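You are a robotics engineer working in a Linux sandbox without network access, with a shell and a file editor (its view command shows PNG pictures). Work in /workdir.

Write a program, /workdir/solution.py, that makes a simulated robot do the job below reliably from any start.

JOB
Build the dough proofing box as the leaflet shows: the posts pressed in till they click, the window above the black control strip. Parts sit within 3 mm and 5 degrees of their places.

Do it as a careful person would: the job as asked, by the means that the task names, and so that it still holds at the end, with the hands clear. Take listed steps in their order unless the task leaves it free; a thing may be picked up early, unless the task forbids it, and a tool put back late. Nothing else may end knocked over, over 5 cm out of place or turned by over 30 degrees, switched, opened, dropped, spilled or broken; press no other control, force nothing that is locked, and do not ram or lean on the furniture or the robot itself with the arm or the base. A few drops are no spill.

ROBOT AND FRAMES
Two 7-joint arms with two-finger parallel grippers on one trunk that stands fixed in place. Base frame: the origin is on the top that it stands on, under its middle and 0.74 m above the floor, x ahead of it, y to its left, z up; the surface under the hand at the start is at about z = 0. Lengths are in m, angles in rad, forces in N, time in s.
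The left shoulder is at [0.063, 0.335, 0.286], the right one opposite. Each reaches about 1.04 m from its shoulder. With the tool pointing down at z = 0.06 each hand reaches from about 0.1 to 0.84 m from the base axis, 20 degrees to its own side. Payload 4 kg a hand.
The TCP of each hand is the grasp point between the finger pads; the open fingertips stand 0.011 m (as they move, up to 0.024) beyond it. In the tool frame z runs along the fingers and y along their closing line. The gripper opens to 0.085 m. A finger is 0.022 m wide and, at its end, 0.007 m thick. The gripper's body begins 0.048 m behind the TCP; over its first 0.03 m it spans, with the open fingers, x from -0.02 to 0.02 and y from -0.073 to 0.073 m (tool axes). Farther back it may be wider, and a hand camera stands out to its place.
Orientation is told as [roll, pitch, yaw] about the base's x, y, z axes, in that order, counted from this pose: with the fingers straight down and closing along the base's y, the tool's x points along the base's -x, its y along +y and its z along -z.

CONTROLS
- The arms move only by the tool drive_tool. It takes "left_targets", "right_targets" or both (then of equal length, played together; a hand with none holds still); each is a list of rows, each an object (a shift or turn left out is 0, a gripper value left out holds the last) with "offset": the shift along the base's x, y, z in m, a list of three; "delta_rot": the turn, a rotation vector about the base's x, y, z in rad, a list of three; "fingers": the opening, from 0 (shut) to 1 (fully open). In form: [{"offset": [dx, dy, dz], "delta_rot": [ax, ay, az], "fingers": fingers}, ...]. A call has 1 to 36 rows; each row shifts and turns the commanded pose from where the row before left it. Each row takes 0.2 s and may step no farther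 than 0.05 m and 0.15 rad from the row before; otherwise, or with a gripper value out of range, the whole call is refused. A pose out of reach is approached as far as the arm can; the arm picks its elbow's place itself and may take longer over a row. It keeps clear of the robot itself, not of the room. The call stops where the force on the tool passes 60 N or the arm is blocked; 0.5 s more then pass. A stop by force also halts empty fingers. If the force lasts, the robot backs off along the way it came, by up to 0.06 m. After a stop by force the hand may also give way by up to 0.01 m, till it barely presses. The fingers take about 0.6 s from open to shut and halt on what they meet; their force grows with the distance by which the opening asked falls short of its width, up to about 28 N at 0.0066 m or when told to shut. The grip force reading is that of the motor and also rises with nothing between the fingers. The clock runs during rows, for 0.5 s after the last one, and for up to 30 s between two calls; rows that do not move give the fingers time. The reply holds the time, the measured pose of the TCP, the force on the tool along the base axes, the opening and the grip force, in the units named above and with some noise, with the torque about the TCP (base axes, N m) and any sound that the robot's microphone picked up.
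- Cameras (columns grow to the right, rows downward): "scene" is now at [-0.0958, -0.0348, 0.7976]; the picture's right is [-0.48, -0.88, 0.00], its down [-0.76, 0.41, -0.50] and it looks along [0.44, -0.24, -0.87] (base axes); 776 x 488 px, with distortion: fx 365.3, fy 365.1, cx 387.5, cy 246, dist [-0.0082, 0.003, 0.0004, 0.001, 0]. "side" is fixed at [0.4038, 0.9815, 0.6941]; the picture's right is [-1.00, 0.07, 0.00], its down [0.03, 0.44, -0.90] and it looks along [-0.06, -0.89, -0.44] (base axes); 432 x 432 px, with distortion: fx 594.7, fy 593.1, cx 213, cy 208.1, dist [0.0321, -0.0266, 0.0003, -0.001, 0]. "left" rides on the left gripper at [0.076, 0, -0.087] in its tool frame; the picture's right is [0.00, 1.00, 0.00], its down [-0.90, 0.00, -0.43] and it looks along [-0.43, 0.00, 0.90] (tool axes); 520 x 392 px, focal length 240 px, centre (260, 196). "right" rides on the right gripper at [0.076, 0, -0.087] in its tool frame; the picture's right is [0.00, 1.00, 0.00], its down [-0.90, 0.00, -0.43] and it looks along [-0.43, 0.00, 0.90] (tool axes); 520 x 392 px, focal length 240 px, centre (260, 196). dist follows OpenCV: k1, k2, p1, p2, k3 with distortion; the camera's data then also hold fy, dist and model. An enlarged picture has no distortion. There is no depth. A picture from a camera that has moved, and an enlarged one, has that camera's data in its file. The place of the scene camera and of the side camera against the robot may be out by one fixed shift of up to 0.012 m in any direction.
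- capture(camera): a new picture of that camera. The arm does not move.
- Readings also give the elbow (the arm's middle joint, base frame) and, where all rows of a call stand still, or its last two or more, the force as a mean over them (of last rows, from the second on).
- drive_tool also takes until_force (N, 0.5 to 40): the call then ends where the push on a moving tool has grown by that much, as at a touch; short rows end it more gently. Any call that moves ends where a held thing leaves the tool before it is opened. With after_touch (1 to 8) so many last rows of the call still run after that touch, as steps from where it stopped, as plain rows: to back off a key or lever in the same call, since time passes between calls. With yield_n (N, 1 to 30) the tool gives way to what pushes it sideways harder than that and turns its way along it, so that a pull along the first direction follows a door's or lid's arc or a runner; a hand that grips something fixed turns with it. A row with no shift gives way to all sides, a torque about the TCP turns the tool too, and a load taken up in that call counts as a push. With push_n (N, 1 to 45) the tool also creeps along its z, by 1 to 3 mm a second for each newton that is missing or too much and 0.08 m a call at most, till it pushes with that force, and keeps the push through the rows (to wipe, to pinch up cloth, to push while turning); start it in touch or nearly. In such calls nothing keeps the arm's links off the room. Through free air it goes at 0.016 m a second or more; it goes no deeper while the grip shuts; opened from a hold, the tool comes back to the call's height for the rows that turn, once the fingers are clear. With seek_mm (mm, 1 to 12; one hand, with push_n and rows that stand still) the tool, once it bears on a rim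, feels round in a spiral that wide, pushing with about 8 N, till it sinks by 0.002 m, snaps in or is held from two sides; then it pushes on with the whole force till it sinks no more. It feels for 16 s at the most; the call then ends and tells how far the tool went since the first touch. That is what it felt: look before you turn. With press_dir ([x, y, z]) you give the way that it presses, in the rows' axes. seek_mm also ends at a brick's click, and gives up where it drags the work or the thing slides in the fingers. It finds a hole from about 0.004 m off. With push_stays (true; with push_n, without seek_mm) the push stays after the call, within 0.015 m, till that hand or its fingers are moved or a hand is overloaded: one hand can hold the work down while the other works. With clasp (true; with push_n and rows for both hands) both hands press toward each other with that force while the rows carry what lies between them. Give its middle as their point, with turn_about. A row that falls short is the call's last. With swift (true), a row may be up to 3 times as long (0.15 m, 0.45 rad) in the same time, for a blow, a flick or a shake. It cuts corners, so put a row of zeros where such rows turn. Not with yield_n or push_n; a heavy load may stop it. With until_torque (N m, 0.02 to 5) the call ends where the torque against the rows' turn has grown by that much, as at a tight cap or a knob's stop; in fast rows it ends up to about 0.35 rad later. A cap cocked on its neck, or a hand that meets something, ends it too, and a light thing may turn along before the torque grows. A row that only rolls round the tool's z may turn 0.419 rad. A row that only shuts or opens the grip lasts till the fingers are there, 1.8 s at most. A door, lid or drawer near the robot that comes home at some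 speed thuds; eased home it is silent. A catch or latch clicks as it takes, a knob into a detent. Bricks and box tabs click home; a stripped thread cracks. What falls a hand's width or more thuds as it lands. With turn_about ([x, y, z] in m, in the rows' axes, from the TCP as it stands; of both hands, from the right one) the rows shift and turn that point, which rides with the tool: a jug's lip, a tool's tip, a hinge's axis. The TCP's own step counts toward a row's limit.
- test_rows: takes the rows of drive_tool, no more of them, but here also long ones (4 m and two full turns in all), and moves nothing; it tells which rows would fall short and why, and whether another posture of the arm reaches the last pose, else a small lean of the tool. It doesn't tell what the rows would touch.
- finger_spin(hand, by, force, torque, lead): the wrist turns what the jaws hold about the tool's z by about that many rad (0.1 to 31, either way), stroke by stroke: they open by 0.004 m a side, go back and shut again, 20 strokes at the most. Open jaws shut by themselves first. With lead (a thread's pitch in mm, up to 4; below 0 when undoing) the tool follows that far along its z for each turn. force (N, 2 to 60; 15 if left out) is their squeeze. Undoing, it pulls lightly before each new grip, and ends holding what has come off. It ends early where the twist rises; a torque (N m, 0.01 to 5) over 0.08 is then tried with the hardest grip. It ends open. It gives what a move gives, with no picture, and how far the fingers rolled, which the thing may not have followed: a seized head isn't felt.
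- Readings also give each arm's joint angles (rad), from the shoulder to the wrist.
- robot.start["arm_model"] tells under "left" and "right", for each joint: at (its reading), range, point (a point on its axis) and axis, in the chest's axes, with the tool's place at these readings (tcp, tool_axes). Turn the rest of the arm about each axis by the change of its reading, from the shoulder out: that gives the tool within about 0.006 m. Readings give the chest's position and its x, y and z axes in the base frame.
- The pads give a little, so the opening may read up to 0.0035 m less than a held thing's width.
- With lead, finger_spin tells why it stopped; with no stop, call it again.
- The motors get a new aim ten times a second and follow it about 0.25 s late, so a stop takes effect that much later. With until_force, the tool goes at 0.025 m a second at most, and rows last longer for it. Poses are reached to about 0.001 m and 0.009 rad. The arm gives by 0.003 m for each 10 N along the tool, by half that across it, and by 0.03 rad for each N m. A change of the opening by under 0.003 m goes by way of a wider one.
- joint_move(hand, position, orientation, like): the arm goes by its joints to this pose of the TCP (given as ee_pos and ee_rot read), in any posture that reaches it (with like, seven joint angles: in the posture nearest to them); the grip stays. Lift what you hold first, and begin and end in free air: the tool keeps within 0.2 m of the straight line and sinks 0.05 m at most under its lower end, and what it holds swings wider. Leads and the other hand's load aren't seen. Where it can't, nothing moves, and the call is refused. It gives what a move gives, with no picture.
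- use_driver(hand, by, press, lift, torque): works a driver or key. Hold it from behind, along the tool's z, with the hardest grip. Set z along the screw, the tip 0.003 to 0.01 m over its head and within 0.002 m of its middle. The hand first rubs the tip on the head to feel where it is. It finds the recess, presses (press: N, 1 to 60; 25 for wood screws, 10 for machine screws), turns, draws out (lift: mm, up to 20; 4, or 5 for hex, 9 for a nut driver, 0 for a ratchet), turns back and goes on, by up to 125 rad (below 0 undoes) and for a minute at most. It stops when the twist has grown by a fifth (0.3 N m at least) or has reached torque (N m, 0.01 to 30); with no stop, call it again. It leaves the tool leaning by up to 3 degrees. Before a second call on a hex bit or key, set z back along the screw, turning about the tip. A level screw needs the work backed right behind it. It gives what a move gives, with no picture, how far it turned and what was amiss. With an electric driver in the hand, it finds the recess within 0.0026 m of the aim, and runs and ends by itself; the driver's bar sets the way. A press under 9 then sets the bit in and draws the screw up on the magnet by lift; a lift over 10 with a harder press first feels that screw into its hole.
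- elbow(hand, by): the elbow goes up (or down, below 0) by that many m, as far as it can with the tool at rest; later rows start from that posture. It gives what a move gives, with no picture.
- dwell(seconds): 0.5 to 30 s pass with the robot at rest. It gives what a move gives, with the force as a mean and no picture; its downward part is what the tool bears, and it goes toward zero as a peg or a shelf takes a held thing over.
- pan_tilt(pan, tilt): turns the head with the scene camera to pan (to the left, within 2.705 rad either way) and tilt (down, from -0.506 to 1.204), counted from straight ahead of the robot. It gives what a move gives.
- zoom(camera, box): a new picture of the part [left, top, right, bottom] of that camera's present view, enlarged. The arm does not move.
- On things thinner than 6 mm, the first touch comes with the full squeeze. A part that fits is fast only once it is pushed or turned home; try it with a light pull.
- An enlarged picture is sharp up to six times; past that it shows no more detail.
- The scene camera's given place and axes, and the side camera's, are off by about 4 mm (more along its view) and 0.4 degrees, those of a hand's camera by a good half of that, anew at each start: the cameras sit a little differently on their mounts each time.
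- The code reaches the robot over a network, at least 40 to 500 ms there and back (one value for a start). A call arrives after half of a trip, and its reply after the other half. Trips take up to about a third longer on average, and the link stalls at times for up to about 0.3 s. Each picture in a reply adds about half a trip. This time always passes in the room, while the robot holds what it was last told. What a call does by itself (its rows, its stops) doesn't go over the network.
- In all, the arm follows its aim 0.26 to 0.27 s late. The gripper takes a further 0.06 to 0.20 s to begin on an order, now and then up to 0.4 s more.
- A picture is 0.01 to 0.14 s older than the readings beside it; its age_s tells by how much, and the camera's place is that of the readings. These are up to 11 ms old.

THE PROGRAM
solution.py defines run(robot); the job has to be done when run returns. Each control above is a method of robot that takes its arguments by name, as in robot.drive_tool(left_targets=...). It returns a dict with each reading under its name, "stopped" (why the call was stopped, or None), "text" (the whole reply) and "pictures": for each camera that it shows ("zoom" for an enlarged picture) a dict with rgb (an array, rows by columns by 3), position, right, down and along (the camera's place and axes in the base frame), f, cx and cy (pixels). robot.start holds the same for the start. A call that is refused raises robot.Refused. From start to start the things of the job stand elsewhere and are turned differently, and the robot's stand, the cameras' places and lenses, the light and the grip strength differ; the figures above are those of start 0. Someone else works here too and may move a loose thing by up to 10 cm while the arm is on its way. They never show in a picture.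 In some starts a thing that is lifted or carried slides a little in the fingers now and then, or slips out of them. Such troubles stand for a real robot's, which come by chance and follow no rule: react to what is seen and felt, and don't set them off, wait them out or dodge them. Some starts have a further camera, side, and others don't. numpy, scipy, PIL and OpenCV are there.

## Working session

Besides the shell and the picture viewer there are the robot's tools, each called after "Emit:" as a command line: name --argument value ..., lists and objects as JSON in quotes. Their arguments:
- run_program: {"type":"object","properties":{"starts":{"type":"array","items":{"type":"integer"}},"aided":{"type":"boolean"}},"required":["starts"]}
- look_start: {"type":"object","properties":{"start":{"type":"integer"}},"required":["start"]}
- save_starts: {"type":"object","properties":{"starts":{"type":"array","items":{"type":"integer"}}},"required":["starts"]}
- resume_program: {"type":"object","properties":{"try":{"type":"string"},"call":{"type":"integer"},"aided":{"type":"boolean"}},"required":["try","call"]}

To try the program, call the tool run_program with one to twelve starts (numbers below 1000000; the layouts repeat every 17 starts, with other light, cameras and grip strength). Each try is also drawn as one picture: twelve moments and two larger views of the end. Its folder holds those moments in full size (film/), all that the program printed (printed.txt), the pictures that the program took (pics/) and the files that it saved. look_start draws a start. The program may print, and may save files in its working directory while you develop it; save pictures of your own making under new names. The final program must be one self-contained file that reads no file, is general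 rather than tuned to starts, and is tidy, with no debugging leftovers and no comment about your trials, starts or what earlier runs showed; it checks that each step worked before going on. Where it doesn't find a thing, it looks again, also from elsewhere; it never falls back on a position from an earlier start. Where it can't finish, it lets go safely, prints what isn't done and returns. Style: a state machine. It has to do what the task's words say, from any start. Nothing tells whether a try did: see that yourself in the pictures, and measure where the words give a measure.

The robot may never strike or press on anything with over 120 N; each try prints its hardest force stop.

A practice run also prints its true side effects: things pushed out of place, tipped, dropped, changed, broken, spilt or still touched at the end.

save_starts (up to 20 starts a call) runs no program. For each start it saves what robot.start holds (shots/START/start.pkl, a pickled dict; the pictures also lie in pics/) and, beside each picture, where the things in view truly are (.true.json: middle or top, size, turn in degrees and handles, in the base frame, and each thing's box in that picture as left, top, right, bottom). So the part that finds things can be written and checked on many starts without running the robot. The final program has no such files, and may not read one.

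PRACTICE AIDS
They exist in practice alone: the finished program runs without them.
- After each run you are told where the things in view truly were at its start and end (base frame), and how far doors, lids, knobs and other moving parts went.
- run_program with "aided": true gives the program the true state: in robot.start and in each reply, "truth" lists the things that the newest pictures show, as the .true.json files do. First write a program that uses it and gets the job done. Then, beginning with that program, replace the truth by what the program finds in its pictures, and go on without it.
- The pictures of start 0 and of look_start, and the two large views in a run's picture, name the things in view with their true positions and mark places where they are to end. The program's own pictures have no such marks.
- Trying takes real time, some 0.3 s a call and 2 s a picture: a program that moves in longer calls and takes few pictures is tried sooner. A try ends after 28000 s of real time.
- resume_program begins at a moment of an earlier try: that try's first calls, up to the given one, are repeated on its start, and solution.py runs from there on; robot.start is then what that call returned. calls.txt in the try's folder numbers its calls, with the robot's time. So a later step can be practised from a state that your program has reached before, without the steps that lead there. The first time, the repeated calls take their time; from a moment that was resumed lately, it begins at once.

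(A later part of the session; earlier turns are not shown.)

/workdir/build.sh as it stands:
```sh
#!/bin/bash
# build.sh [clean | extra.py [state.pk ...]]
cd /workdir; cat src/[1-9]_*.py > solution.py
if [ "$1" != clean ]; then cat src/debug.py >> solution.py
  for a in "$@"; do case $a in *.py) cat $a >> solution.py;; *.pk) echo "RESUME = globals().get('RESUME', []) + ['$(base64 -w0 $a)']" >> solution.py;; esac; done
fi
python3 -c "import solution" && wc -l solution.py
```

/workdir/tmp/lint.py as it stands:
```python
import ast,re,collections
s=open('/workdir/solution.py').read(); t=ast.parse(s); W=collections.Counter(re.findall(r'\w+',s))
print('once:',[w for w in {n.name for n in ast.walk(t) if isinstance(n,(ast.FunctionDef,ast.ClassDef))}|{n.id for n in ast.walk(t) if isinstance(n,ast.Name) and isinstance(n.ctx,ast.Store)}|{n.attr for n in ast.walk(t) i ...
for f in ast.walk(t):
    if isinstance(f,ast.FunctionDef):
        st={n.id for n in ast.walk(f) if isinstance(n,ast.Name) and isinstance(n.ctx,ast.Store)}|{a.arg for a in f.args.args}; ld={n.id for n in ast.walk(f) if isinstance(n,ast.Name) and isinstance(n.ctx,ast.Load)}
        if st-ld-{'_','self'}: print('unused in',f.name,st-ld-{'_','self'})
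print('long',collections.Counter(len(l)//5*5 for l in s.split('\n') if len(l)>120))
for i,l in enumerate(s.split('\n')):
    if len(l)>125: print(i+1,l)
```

```bash
cd /workdir; sed -n 395,500p src/7_builder.py; grep -n "confirm(" src/*.py
```

```text
            raise Trouble(f"the {part.name} won't go in")
        if part.kind in PANELS and (pose[2, 3] < POST_TOP - 0.015 or self.misses == 2 and not self.setbacks):
            raise Trouble(f"the {part.name} may have turned in the fingers")
        self.nudge = self.nudge + [0.0017 * np.sign(twist), 0] if abs(twist) > 0.1 else NUDGES[self.misses]
        return self.align

    def release(self):
        """Lets go of the seated part."""
        part, arm = self.part, self.arm
        arm.set_fingers(part.kind.gape)
        self.plan = self.plan._replace(arm=arm)
        part.holder, part.offset, self.home = "base", self.place, self.link.clicked
        return self.tamp if part.kind in (PAN, *PANELS) else self.check

    def tamp(self):
        """Presses the shut fingers on a panel's top or the pan's floor, to push it home and to feel its height."""
        kind, arm, pose = self.part.kind, self.arm, self.world.pose(self.part)
        body = block(pose, (*kind.size[:2], PAN_FLOOR) if kind is PAN else kind.size)
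        arm.move(raised(arm.pose, 0.042), pace=0.5)
        arm.set_fingers(0)
        if kind is PAN:
            arm.move(frame(*apply(pose, (0, 0, 0.022)) - apply(arm.pose, (0, 0, -finger_length(0)))) @ arm.pose, pace=0.5)
        arm.touch((0, 0, -0.036), FIRM_TOUCH)
        self.home = abs(room_left([body], hand_balls(0), arm.pose)) < (0.0014 if kind is PAN else 0.002)
        return self.check

    def check(self):
        """Draws the hand away and looks at the base, and at a flat part too. Others were heard or felt to be home."""
        part, world = self.part, self.world
        self.draw_back(self.arm, part.kind.look_height - 0.04)
        aimed_at = world.pose(part)
        view = self.eyes.look(self.arm.side, world.boxes("base", 0.02))
        if part.kind is not LID:
            world.track("base", view)
        if part.kind.slender:
            return self.next_part if self.home and gap(aimed_at, world.pose(part))[0] < 0.006 else self.locate
        return self.next_part if (self.home or part.kind is not PAN) and world.lies_home(part, view) else self.locate

    def next_part(self):
        self.todo.pop(0)
        self.tries, self.fumbles, self.planner.failed, self.link.clicked = 0, 0, [], False
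        return self.choose

    # ------------------------------------------------------------ states: a part that has gone astray

    def lost(self):
        """Takes the hand that has lost its part up."""
        arm = self.arm
        self.world.set_loose(self.part, self.world.pose(self.part))
        arm.move(raised(arm.pose, max(0.3 - arm.pose[2, 3], 0)), fingers=self.part.kind.gape)
        return self.locate

    def locate(self):
        """Finds the part in whatever pose it lies: around where it last was, then all over the table."""
        part, world, planner = self.part, self.world, self.planner
        last = world.pose(part)
        world.set_loose(part, last)
        near = (last @ part.kind.centre)[:3, 3] * [1, 1, 0]
        for point in [near, *self.lookout_points(near)]:
            views = self.look_around(planner.viewer(point, 0.37), point, 0.37)
            world.note_shove(views)
            for pose in world.spot(part, views) if len(views) > 2 else ():
                middle = (pose @ part.kind.centre)[:3, 3]
                height = max(0.35 - middle[2], 0.25)
                views = self.look_around(planner.viewer(middle, height), middle, height, [block(pose, part.kind.size, 0.02)])
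                if len(views) > 1 and world.confirm(part, views, pose):
                    seat = world.seat_under(part)
                    if seat is None or part.kind is POST and not self.link.clicked:
                        world.note_slot(part)
                        return self.choose
                    del world.where[part.name]
                    part.holder, part.offset = "base", seat
                    return self.next_part
        raise Stuck(f"can't find the {part.name}")

    def drag(self):
        """Presses the shut fingers on the part and slides it over the table."""
        arm, start = self.arm, self.plan.start
        self.travel(arm, raised(start, 0.03), 0)
        self.aim = (arm, start)
        if arm.touch((0, 0, -0.055), LIGHT_TOUCH):
            arm.move(frame(*self.plan.shift) @ arm.pose, pace=0.12, push_n=4, press_dir=[0, 0, -1])
            self.world.where[self.part.name] = frame(*(arm.pose - start)[:2, 3]) @ self.world.pose(self.part)
        self.fumbles = 0
        self.planner.failed.append(self.aim)
        arm.move(raised(arm.pose, 0.05))
        return self.locate

    def scoop(self):
        """Shuts the fingers askew on a panel's raised edge, and lifts that edge till the panel lies along them."""
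        part, arm, reach = self.part, self.arm, self.plan.reach
        lying = self.world.pose(part)
        self.travel(arm, lying @ reach @ frame(z=BACK_OFF), part.kind.gape)
        if not self.close_on(arm, reach, askew=True):
            return self.locate
        self.take_over(arm, self.plan.grip, lying @ reach)
        sag = ((lying - self.world.pose(part)) @ part.kind.centre)[:3, 3]
        arm.move(frame(*2 * sag) @ arm.pose, pace=0.15)
        return self.lift

    def back_up(self):
        """Sets one hand's fingers on the table behind a flat panel, and with the other's pushes it against them."""
        arm, stop, hinge = self.arm, self.arm.other, self.plan.hinge
        self.travel(stop, raised(self.plan.backstop, 0.02), 0)
        stop.touch((0, 0, -0.026), LIGHT_TOUCH)
        if stop.pose[2, 3] > self.plan.backstop[2, 3] + 0.003:
src/5_world.py:295:    def confirm(self, part, views, pose):
src/7_builder.py:460:                if len(views) > 1 and world.confirm(part, views, pose):
```

```bash
cd /workdir; diff -r /tmp/src_048 src; sed -n 1,40p src/3_things.py
```

```text
diff -r /tmp/src_048/3_things.py src/3_things.py
11c11
< PAN_SIZE, PAN_ROUNDING = (0.095, 0.056, 0.016), 0.009
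---
> PAN_SIZE, PAN_ROUNDING, PAN_FLOOR = (0.095, 0.056, 0.016), 0.009, 0.0015
153,154c153,154
<             for line in silhouette((-half, y - SLAT_HALF, SLAT_FOOT), (half, y + SLAT_HALF, top), eye,
<                                    (0.7, 0.5, -1.2), spacing=0.0027, keep=lambda out: out[2] > 0 or out[1] == 0)]
---
>             for line in silhouette((-half, y - SLAT_HALF, SLAT_FOOT), (half, y + SLAT_HALF, top), eye, (0.7, 0.5, -1.2),
>                                    radius=0.0012, spacing=0.0027, keep=lambda out: out[2] > 0 or out[1] == 0)]
diff -r /tmp/src_048/5_world.py src/5_world.py
289c289,290
<         resting = (room < 0.008) & (room > -0.002 - min(kind.entry - part.seats[0][2, 3], 0.018))
---
>         hollow = SLAT_FOOT if kind is RACK else min(kind.entry - part.seats[0][2, 3], 0.018)
>         resting = (room < 0.008) & (room > -0.002 - hollow)
333a335,343
>     def lies_home(self, part, view):
>         """Whether the view shows a flat part in its seat, and not perched on its rim. The shiny pan shows no height."""
>         seat, play = self.pose(part), 0.0005 if part.kind is PAN else 0.005
>         result = fit([view], part.kind.edges, lambda v, _: seat @ frame(*v), (0.003, 0.003, play, 0.03, 8 * play, 8 * play),
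>                      (0.005, 0.003), self.screens(part.name))
>         x, y, height, turn, *lean = result.values
>         misses = np.hypot(x, y), height, abs(turn), np.hypot(*lean)
>         return result.support > 0.65 and result.weakest > 0.3 and np.less(misses, (0.0025, 0.0013, 0.07, 0.022)).all()
> 
338c348,349
<         seats = [seat for seat in self.free_seats(part) for pose in poses if np.less(gap(seat, pose), (0.003, 0.07)).all()]
---
>         bounds = 0.003 if part.kind.slender else 0.0025, 0.07
>         seats = [seat for seat in self.free_seats(part) for pose in poses if np.less(gap(seat, pose), bounds).all()]
diff -r /tmp/src_048/7_builder.py src/7_builder.py
407c407
<         return self.tamp if part.kind in PANELS else self.check
---
>         return self.tamp if part.kind in (PAN, *PANELS) else self.check
410,411c410,412
<         """Presses the shut fingers on a panel's top, to push it home and to feel that it stands at its height."""
<         part, arm = self.part, self.arm
---
>         """Presses the shut fingers on a panel's top or the pan's floor, to push it home and to feel its height."""
>         kind, arm, pose = self.part.kind, self.arm, self.world.pose(self.part)
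>         body = block(pose, (*kind.size[:2], PAN_FLOOR) if kind is PAN else kind.size)
413a415,416
>         if kind is PAN:
>             arm.move(frame(*apply(pose, (0, 0, 0.022)) - apply(arm.pose, (0, 0, -finger_length(0)))) @ arm.pose, pace=0.5)
415c418
<         self.home = abs(room_left(self.world.part_boxes([part]), hand_balls(0), arm.pose)) < 0.002
---
>         self.home = abs(room_left([body], hand_balls(0), arm.pose)) < (0.0014 if kind is PAN else 0.002)
419c422
<         """Draws the hand away and looks at the base, and at the part unless that was heard or felt to be home."""
---
>         """Draws the hand away and looks at the base, and at a flat part too. Others were heard or felt to be home."""
426d428
<         seated = world.pose(part)
428,432c430,431
<             return self.next_part if self.home and gap(aimed_at, seated)[0] < 0.006 else self.locate
<         result = fit([view], part.kind.edges, lambda v, _: seated @ frame(*v), (0.003, 0.003, 0.0005, 0.03),
<                      (0.005, 0.003), world.screens(part.name))
<         seen = result.support > 0.65 and result.weakest > 0.3
<         return self.next_part if seen and np.less(gap(result.pose, seated), (0.0025, 0.07)).all() else self.locate
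---
>             return self.next_part if self.home and gap(aimed_at, world.pose(part))[0] < 0.006 else self.locate
>         return self.next_part if (self.home or part.kind is not PAN) and world.lies_home(part, view) else self.locate
diff -r /tmp/src_048/debug.py src/debug.py
136c136
<         if name == "tamp": print("    tamp", self.home, "%.1f" % (1e3 * room_left(self.world.part_boxes([self.part]), hand_balls(0), self.arm.pose)))
---
>         if name == "tamp": print("    tamp", self.home, "%.1f" % (1e3 * room_left(self.world.part_boxes([self.part]) if self.part.kind is not PAN else [block(self.world.pose(self.part), (0.1, 0.06, PAN_FLOOR))], hand_balls(0), self.arm.pose)), self.part.name)

# ---------------------------------------------------------------- the things, and how they look

BASE_SIZE = (0.2242, 0.1742, 0.039)
BASE_TOP = 0.034
SOCKET_X, SOCKET_Y, SOCKET_HALF, SOCKET_FLOOR = 0.095, 0.070, 0.0103, 0.014
STRIP_Y = -0.0795
POST_SIZE, POST_CORE, POST_FOOT = (0.0197, 0.0197, 0.135), 0.0043, 0.02
POST_TOP = SOCKET_FLOOR + POST_SIZE[2]
PANEL_HEIGHT, PANEL_THICKNESS, LONG_PANEL, SHORT_PANEL = 0.1145, 0.004, 0.179, 0.129
PAN_SIZE, PAN_ROUNDING, PAN_FLOOR = (0.095, 0.056, 0.016), 0.009, 0.0015
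RACK_SIZE = (0.152, 0.106, 0.030)
SLATS, SLAT_HALF, SLAT_FOOT = (-0.047, -0.0157, 0.0157, 0.047), 0.006, 0.021
LID_SIZE = (0.223, 0.173, 0.038)
LID_PLUG, LID_TOP = 0.008, 0.0108
POST_STAND_SIZE = (0.21, 0.0593, 0.026)
PANEL_STAND_SIZE = (0.14, 0.164, 0.03)
SLOT_FLOOR, RIB_SIZE, RIBS_SIZE = 0.008, (0.104, 0.018, 0.03), (0.104, 0.144, 0.03)
POST_SLOTS = (-0.0825, -0.0275, 0.0275, 0.0825)
PANEL_SLOTS = (-0.063, -0.021, 0.021, 0.063)
LEAFLET_WIDTH, LEAFLET_LENGTH, LEAFLET_SLOPE = 0.42, 0.3, 1.085
TABLE_DEPTH, TABLE_TOP = 0.8, Box(frame(z=-0.5), np.array([3, 3, 0.5]))
SIDES = np.array([(1, 0, 0), (-1, 0, 0), (0, 1, 0), (0, -1, 0)])


def table_cues(margin):
    """The table's right, back and front edges, counted from its back right corner."""
    right = grid(np.linspace(-0.76, -0.04, 20), 0, 0)
    back = grid(0, np.linspace(0.04, 1.3, 25), 0)
    front = back - [TABLE_DEPTH, 0, 0]
    return [Cue(WARM, 0.2, points + np.multiply(inward, margin), points - np.multiply(inward, margin))
            for points, inward in ((right, (0, 1, 0)), (back, (-1, 0, 0)), (front, (1, 0, 0)))]


def leaflet_board(pose):
    """The frame of a leaflet's sloping board: x across it, y up it."""
    return pose @ rigid((0, 0, 0), (LEAFLET_SLOPE, 0, 0))


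def leaflet_cues(margin):
```

```bash
cd /workdir; sed -i 's/PAN_FLOOR = (0.095, 0.056, 0.016), 0.009, 0.0015/PAN_FLOOR = (0.095, 0.056, 0.016), 0.009, 0.004/' src/3_things.py; grep -n "confirm" src/debug.py; ls; ls tries 2>/dev/null | tail -3; grep -h "confirm" $(ls -d */04[3-9]_start* */05*_start* 2>/dev/null | sed 's#$#/printed.txt#') 2>/dev/null | head -20
```

```text
112:@hook(World, "confirm")
115:    print("    #%d confirm" % D.n, r, "%.2f/%d" % (D.fit.support, D.fit.count), fmt(p @ part.kind.centre), "tilt %.0f" % np.degrees(tilt(p)), versus(part.name, p, part.kind.size[2]),
build.sh
pics
runs
shots
solution.py
src
start0
tmp
```

```bash
cd /workdir; grep -h "confirm True" runs/04[3-9]_start*/printed.txt runs/05*_start*/printed.txt | awk '{print $4, $0}' | sort -n | head -20 | cut -c1-220; grep -h "confirm True" runs/04[3-9]_start*/printed.txt runs/05*_start*/printed.txt | wc -l
```

```text
0
```

```bash
cd /workdir; ls runs | tail -3; grep -h "confirm" runs/051_start165/printed.txt | cut -c1-200; sed -n 110,118p src/debug.py; grep -h "confirm" runs/04[3-9]_start*/printed.txt runs/05*_start*/printed.txt | wc -l
```

```text
051_start169
051_start170
051_start171
def _(old, self, part, views):
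    r = old(self, part, views); print("    #%d spot" % D.n, *[fmt(p @ part.kind.centre) + versus(part.name, p, part.kind.size[2]) for p in r]); return r
@hook(World, "confirm")
def _(old, self, part, views, pose):
    r = old(self, part, views, pose); p = D.fit.pose
    print("    #%d confirm" % D.n, r, "%.2f/%d" % (D.fit.support, D.fit.count), fmt(p @ part.kind.centre), "tilt %.0f" % np.degrees(tilt(p)), versus(part.name, p, part.kind.size[2]),
          ["%.2f" % groove_contrast(views, q) for q in (p, p @ POST.upended)] if part.kind is POST else ""); return r
EXTRA = False
_names = list(Builder.__dict__)
0
```

```bash
cd /workdir; ls runs/051_start165; grep -rh "confirm True" runs/04[3-9]_start*/*.txt runs/05*_start*/*.txt | awk '{print $4, $0}' | sort -n | head -16 | cut -c1-220;  grep -rh "confirm True" runs/04[3-9]_start*/*.txt runs/05*_start*/*.txt | wc -l
```

```text
calls.txt
film
film.png
log.txt
pics
printed.txt
s048_choose.pk
s060_carry.pk
s062_lost.pk
s063_locate.pk
s307_choose.pk
s310_locate.pk
solution.py
v000_pan_survey_scene.pkl
v006_pan_survey_scene.pkl
v007_pan_survey_scene.pkl
v009_pan_survey_right.pkl
v011_pan_survey_right.pkl
v013_pan_survey_right.pkl
v018_pan_calibrate_left.pkl
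v021_pan_calibrate_left.pkl
v024_pan_calibrate_left.pkl
v027_pan_calibrate_left.pkl
v030_pan_calibrate_left.pkl
v036_pan_calibrate_right.pkl
v039_pan_calibrate_right.pkl
v042_pan_calibrate_right.pkl
v045_pan_calibrate_right.pkl
v048_pan_calibrate_right.pkl
v050_pan_approach_right.pkl
v052_pan_approach_right.pkl
v060_pan_lift_right.pkl
v066_pan_locate_right.pkl
v069_pan_locate_right.pkl
v072_pan_locate_right.pkl
v075_pan_locate_right.pkl
v078_pan_locate_right.pkl
v081_pan_locate_right.pkl
v084_pan_locate_right.pkl
v087_pan_locate_right.pkl
v090_pan_locate_right.pkl
v093_pan_locate_right.pkl
v096_pan_locate_right.pkl
v099_pan_locate_right.pkl
v102_pan_locate_right.pkl
v105_pan_locate_right.pkl
v108_pan_locate_right.pkl
v111_pan_locate_right.pkl
v114_pan_locate_right.pkl
v117_pan_locate_right.pkl
v120_pan_locate_right.pkl
v123_pan_locate_right.pkl
v126_pan_locate_right.pkl
v129_pan_locate_right.pkl
v132_pan_locate_right.pkl
v135_pan_locate_right.pkl
v138_pan_locate_right.pkl
v141_pan_locate_right.pkl
v144_pan_locate_right.pkl
v147_pan_locate_right.pkl
v150_pan_locate_right.pkl
v153_pan_locate_right.pkl
v156_pan_locate_right.pkl
v159_pan_locate_right.pkl
v162_pan_locate_right.pkl
v165_pan_locate_right.pkl
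v168_pan_locate_right.pkl
v171_pan_locate_right.pkl
v174_pan_locate_right.pkl
v177_pan_locate_right.pkl
v181_pan_locate_right.pkl
v184_pan_locate_right.pkl
v187_pan_locate_right.pkl
v190_pan_locate_right.pkl
v193_pan_locate_right.pkl
v196_pan_locate_right.pkl
v199_pan_locate_right.pkl
v203_pan_locate_right.pkl
v206_pan_locate_right.pkl
v209_pan_locate_right.pkl
v212_pan_locate_right.pkl
v215_pan_locate_right.pkl
v218_pan_locate_right.pkl
v221_pan_locate_right.pkl
v224_pan_locate_right.pkl
v227_pan_locate_right.pkl
v230_pan_locate_right.pkl
v233_pan_locate_right.pkl
v236_pan_locate_right.pkl
v239_pan_locate_right.pkl
v242_pan_locate_right.pkl
v245_pan_locate_right.pkl
v248_pan_locate_right.pkl
v251_pan_locate_right.pkl
v254_pan_locate_right.pkl
v257_pan_locate_right.pkl
v260_pan_locate_right.pkl
v264_pan_locate_right.pkl
v267_pan_locate_right.pkl
v270_pan_locate_right.pkl
v273_pan_locate_right.pkl
v277_pan_locate_right.pkl
v280_pan_locate_right.pkl
v283_pan_locate_right.pkl
v286_pan_locate_right.pkl
v289_pan_locate_right.pkl
v292_pan_locate_right.pkl
v295_pan_locate_right.pkl
v298_pan_locate_right.pkl
v301_pan_locate_right.pkl
v304_pan_locate_right.pkl
v307_pan_locate_right.pkl
v314_pan_locate_right.pkl
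v317_pan_locate_right.pkl
v320_pan_locate_right.pkl
v324_pan_locate_right.pkl
v327_pan_locate_right.pkl
v330_pan_locate_right.pkl
v333_pan_locate_right.pkl
v336_pan_locate_right.pkl
v339_pan_locate_right.pkl
v342_pan_locate_right.pkl
v345_pan_locate_right.pkl
v348_pan_locate_right.pkl
v351_pan_locate_right.pkl
v354_pan_locate_right.pkl
v357_pan_locate_right.pkl
v360_pan_locate_right.pkl
v363_pan_locate_right.pkl
v366_pan_locate_right.pkl
v369_pan_locate_right.pkl
v372_pan_locate_right.pkl
v375_pan_locate_right.pkl
v378_pan_locate_right.pkl
v381_pan_locate_right.pkl
v384_pan_locate_right.pkl
v387_pan_locate_right.pkl
v390_pan_locate_right.pkl
v394_pan_locate_right.pkl
v397_pan_locate_right.pkl
v400_pan_locate_right.pkl
v403_pan_locate_right.pkl
v406_pan_locate_right.pkl
v409_pan_locate_right.pkl
v412_pan_locate_right.pkl
v415_pan_locate_right.pkl
v418_pan_locate_right.pkl
v421_pan_locate_right.pkl
v425_pan_locate_right.pkl
v428_pan_locate_right.pkl
v431_pan_locate_right.pkl
v434_pan_locate_right.pkl
v438_pan_locate_right.pkl
v441_pan_locate_right.pkl
v444_pan_locate_right.pkl
v447_pan_locate_right.pkl
v451_pan_locate_right.pkl
v454_pan_locate_right.pkl
v458_pan_locate_right.pkl
v461_pan_locate_right.pkl
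v464_pan_locate_right.pkl
v467_pan_locate_right.pkl
v470_pan_locate_right.pkl
v473_pan_locate_right.pkl
v476_pan_locate_right.pkl
v479_pan_locate_right.pkl
v482_pan_locate_right.pkl
v485_pan_locate_right.pkl
v488_pan_locate_right.pkl
v491_pan_locate_right.pkl
v494_pan_locate_right.pkl
v497_pan_locate_right.pkl
v501_pan_locate_right.pkl
v504_pan_locate_right.pkl
v507_pan_locate_right.pkl
v510_pan_locate_right.pkl
v513_pan_locate_right.pkl
v516_pan_locate_right.pkl
v519_pan_locate_right.pkl
v522_pan_locate_right.pkl
v525_pan_locate_right.pkl
v528_pan_locate_right.pkl
v531_pan_locate_right.pkl
v534_pan_locate_right.pkl
v538_pan_locate_right.pkl
v541_pan_locate_right.pkl
v544_pan_locate_right.pkl
v547_pan_locate_right.pkl
v550_pan_locate_right.pkl
v553_pan_locate_right.pkl
v556_pan_locate_right.pkl
v559_pan_locate_right.pkl
v562_pan_locate_right.pkl
v565_pan_locate_right.pkl
v568_pan_locate_right.pkl
v572_pan_locate_right.pkl
v575_pan_locate_right.pkl
v580_pan_locate_left.pkl
v584_pan_locate_left.pkl
v587_pan_locate_left.pkl
v590_pan_locate_left.pkl
v594_pan_locate_left.pkl
v597_pan_locate_left.pkl
v600_pan_locate_left.pkl
v603_pan_locate_left.pkl
v606_pan_locate_left.pkl
v610_pan_locate_left.pkl
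v614_pan_locate_right.pkl
v617_pan_locate_right.pkl
v620_pan_locate_right.pkl
v623_pan_locate_right.pkl
v627_pan_locate_right.pkl
v630_pan_locate_right.pkl
v633_pan_locate_right.pkl
v636_pan_locate_right.pkl
v640_pan_locate_right.pkl
v643_pan_locate_right.pkl
v648_pan_locate_left.pkl
v651_pan_locate_left.pkl
v654_pan_locate_left.pkl
v657_pan_locate_left.pkl
v660_pan_locate_left.pkl
v664_pan_locate_left.pkl
v667_pan_locate_left.pkl
v670_pan_locate_left.pkl
v673_pan_locate_left.pkl
v676_pan_locate_left.pkl
v679_pan_locate_left.pkl
v682_pan_locate_left.pkl
v685_pan_locate_left.pkl
v688_pan_locate_left.pkl
v692_pan_locate_left.pkl
v695_pan_locate_left.pkl
v698_pan_locate_left.pkl
v701_pan_locate_left.pkl
v704_pan_locate_left.pkl
v707_pan_locate_left.pkl
0.60/272     #307 confirm True 0.60/272 (0.5737 -0.4426 0.1118 y-93.9 p0.3 r-73) tilt 73  TRUE-EST(233.3 45.0 -203.8 y-33.1 tilt180) 
0.61/658     #312 confirm True 0.61/658 (0.5735 0.2495 0.0091 y-124.5 p-87.3 r-18) tilt 89  TRUE-EST(1.4 2.6 0.8 y32.5 tilt90) ['0.95', '0.03']
0.66/599     #487 confirm True 0.66/599 (0.2727 -0.0306 0.0307 y73.9 p-0.3 r-89) tilt 89  TRUE-EST(-0.3 -1.3 -0.4 y0.1 tilt90) 
0.69/802     #242 confirm True 0.69/802 (0.5648 0.3247 0.0092 y-70.9 p19.2 r-87) tilt 90  TRUE-EST(3.6 -1.6 0.7 y13.9 tilt90) ['0.92', '0.01']
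0.70/313     #188 confirm True 0.70/313 (0.4071 -0.0545 0.0400 y175.8 p0.1) tilt 0  TRUE-EST(-2.8 -1.8 2.0 y0.2 tilt0) 
0.71/259     #821 confirm True 0.71/259 (0.1016 -0.6662 0.0101 y161.6 p-0.2 r-90) tilt 90  TRUE-EST(210.5 -17.8 -553.1 y-12.6 tilt101) 
0.71/783     #146 confirm True 0.71/783 (0.3877 0.1977 0.0087 y8.2 p-1.4 r-90) tilt 90  TRUE-EST(0.2 -1.3 -0.7 y39.8 tilt90) ['0.93', '0.02']
0.72/322     #129 confirm True 0.72/322 (0.4009 -0.3585 0.0088 y-6.6 p2.3) tilt 3  TRUE-EST(-0.8 -0.6 -0.8 y0.6 tilt0) 
0.72/795     #235 confirm True 0.72/795 (0.4618 -0.1182 0.0084 y19.6 p8.6 r89) tilt 90  TRUE-EST(1.0 1.7 0.4 y19.4 tilt90) ['0.89', '0.02']
0.73/737     #375 confirm True 0.73/737 (0.0349 0.1395 0.0001 y-167.5 p0.3 r-90) tilt 90  TRUE-EST(1.2 -1.9 1.3 y-0.5 tilt90) 
0.73/787     #188 confirm True 0.73/787 (0.4606 -0.2736 0.0090 y-94.2 p87.7 r-18) tilt 89  TRUE-EST(-1.5 2.1 0.7 y11.2 tilt90) ['0.84', '0.01']
0.73/805     #307 confirm True 0.73/805 (0.2086 -0.5254 0.0094 y4.8 p88.6 r10) tilt 89  TRUE-EST(-0.6 -0.6 0.4 y37.2 tilt90) ['0.84', '0.01']
0.73/806     #335 confirm True 0.73/806 (0.4758 -0.0693 0.0088 y83.3 p89.2 r9) tilt 90  TRUE-EST(-1.4 -1.2 -0.4 y-17.3 tilt90) ['0.82', '0.04']
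0.74/335     #130 confirm True 0.74/335 (0.4107 -0.5406 0.0078 y-102.9 p-0.4) tilt 0  TRUE-EST(-1.4 -1.0 0.2 y-0.1 tilt0) 
0.74/736     #282 confirm True 0.74/736 (0.5336 0.0770 0.0348 y-90.7 p-0.2 r127) tilt 127  TRUE-EST(1.0 -1.5 -0.6 y-0.3 tilt55) 
0.74/893     #846 confirm True 0.74/893 (0.4015 0.2254 0.0253 y-62.6 p-100.4 r19) tilt 102  TRUE-EST(0.6 0.8 0.0 y12.6 tilt102) ['0.61', '0.02']
163
```

```bash
cd /workdir; ./build.sh clean; python3 tmp/lint.py; awk 'length>125' solution.py | wc -l; cp solution.py /tmp/solution_052.py; rm -rf /tmp/src_052; cp -r src /tmp/src_052; grep -n "open(\|pickle\|truth\|import " solution.py; df -h /workdir | tail -1
```

```text
2523 solution.py
once: []
long Counter({120: 27, 125: 7})
0
8:import contextlib
9:import itertools
10:from collections import namedtuple
11:from dataclasses import dataclass
13:import cv2
14:import numpy as np
15:from scipy.optimize import least_squares
16:from scipy.spatial.transform import Rotation
/dev/vda        252G   12G   70G  15% /
```

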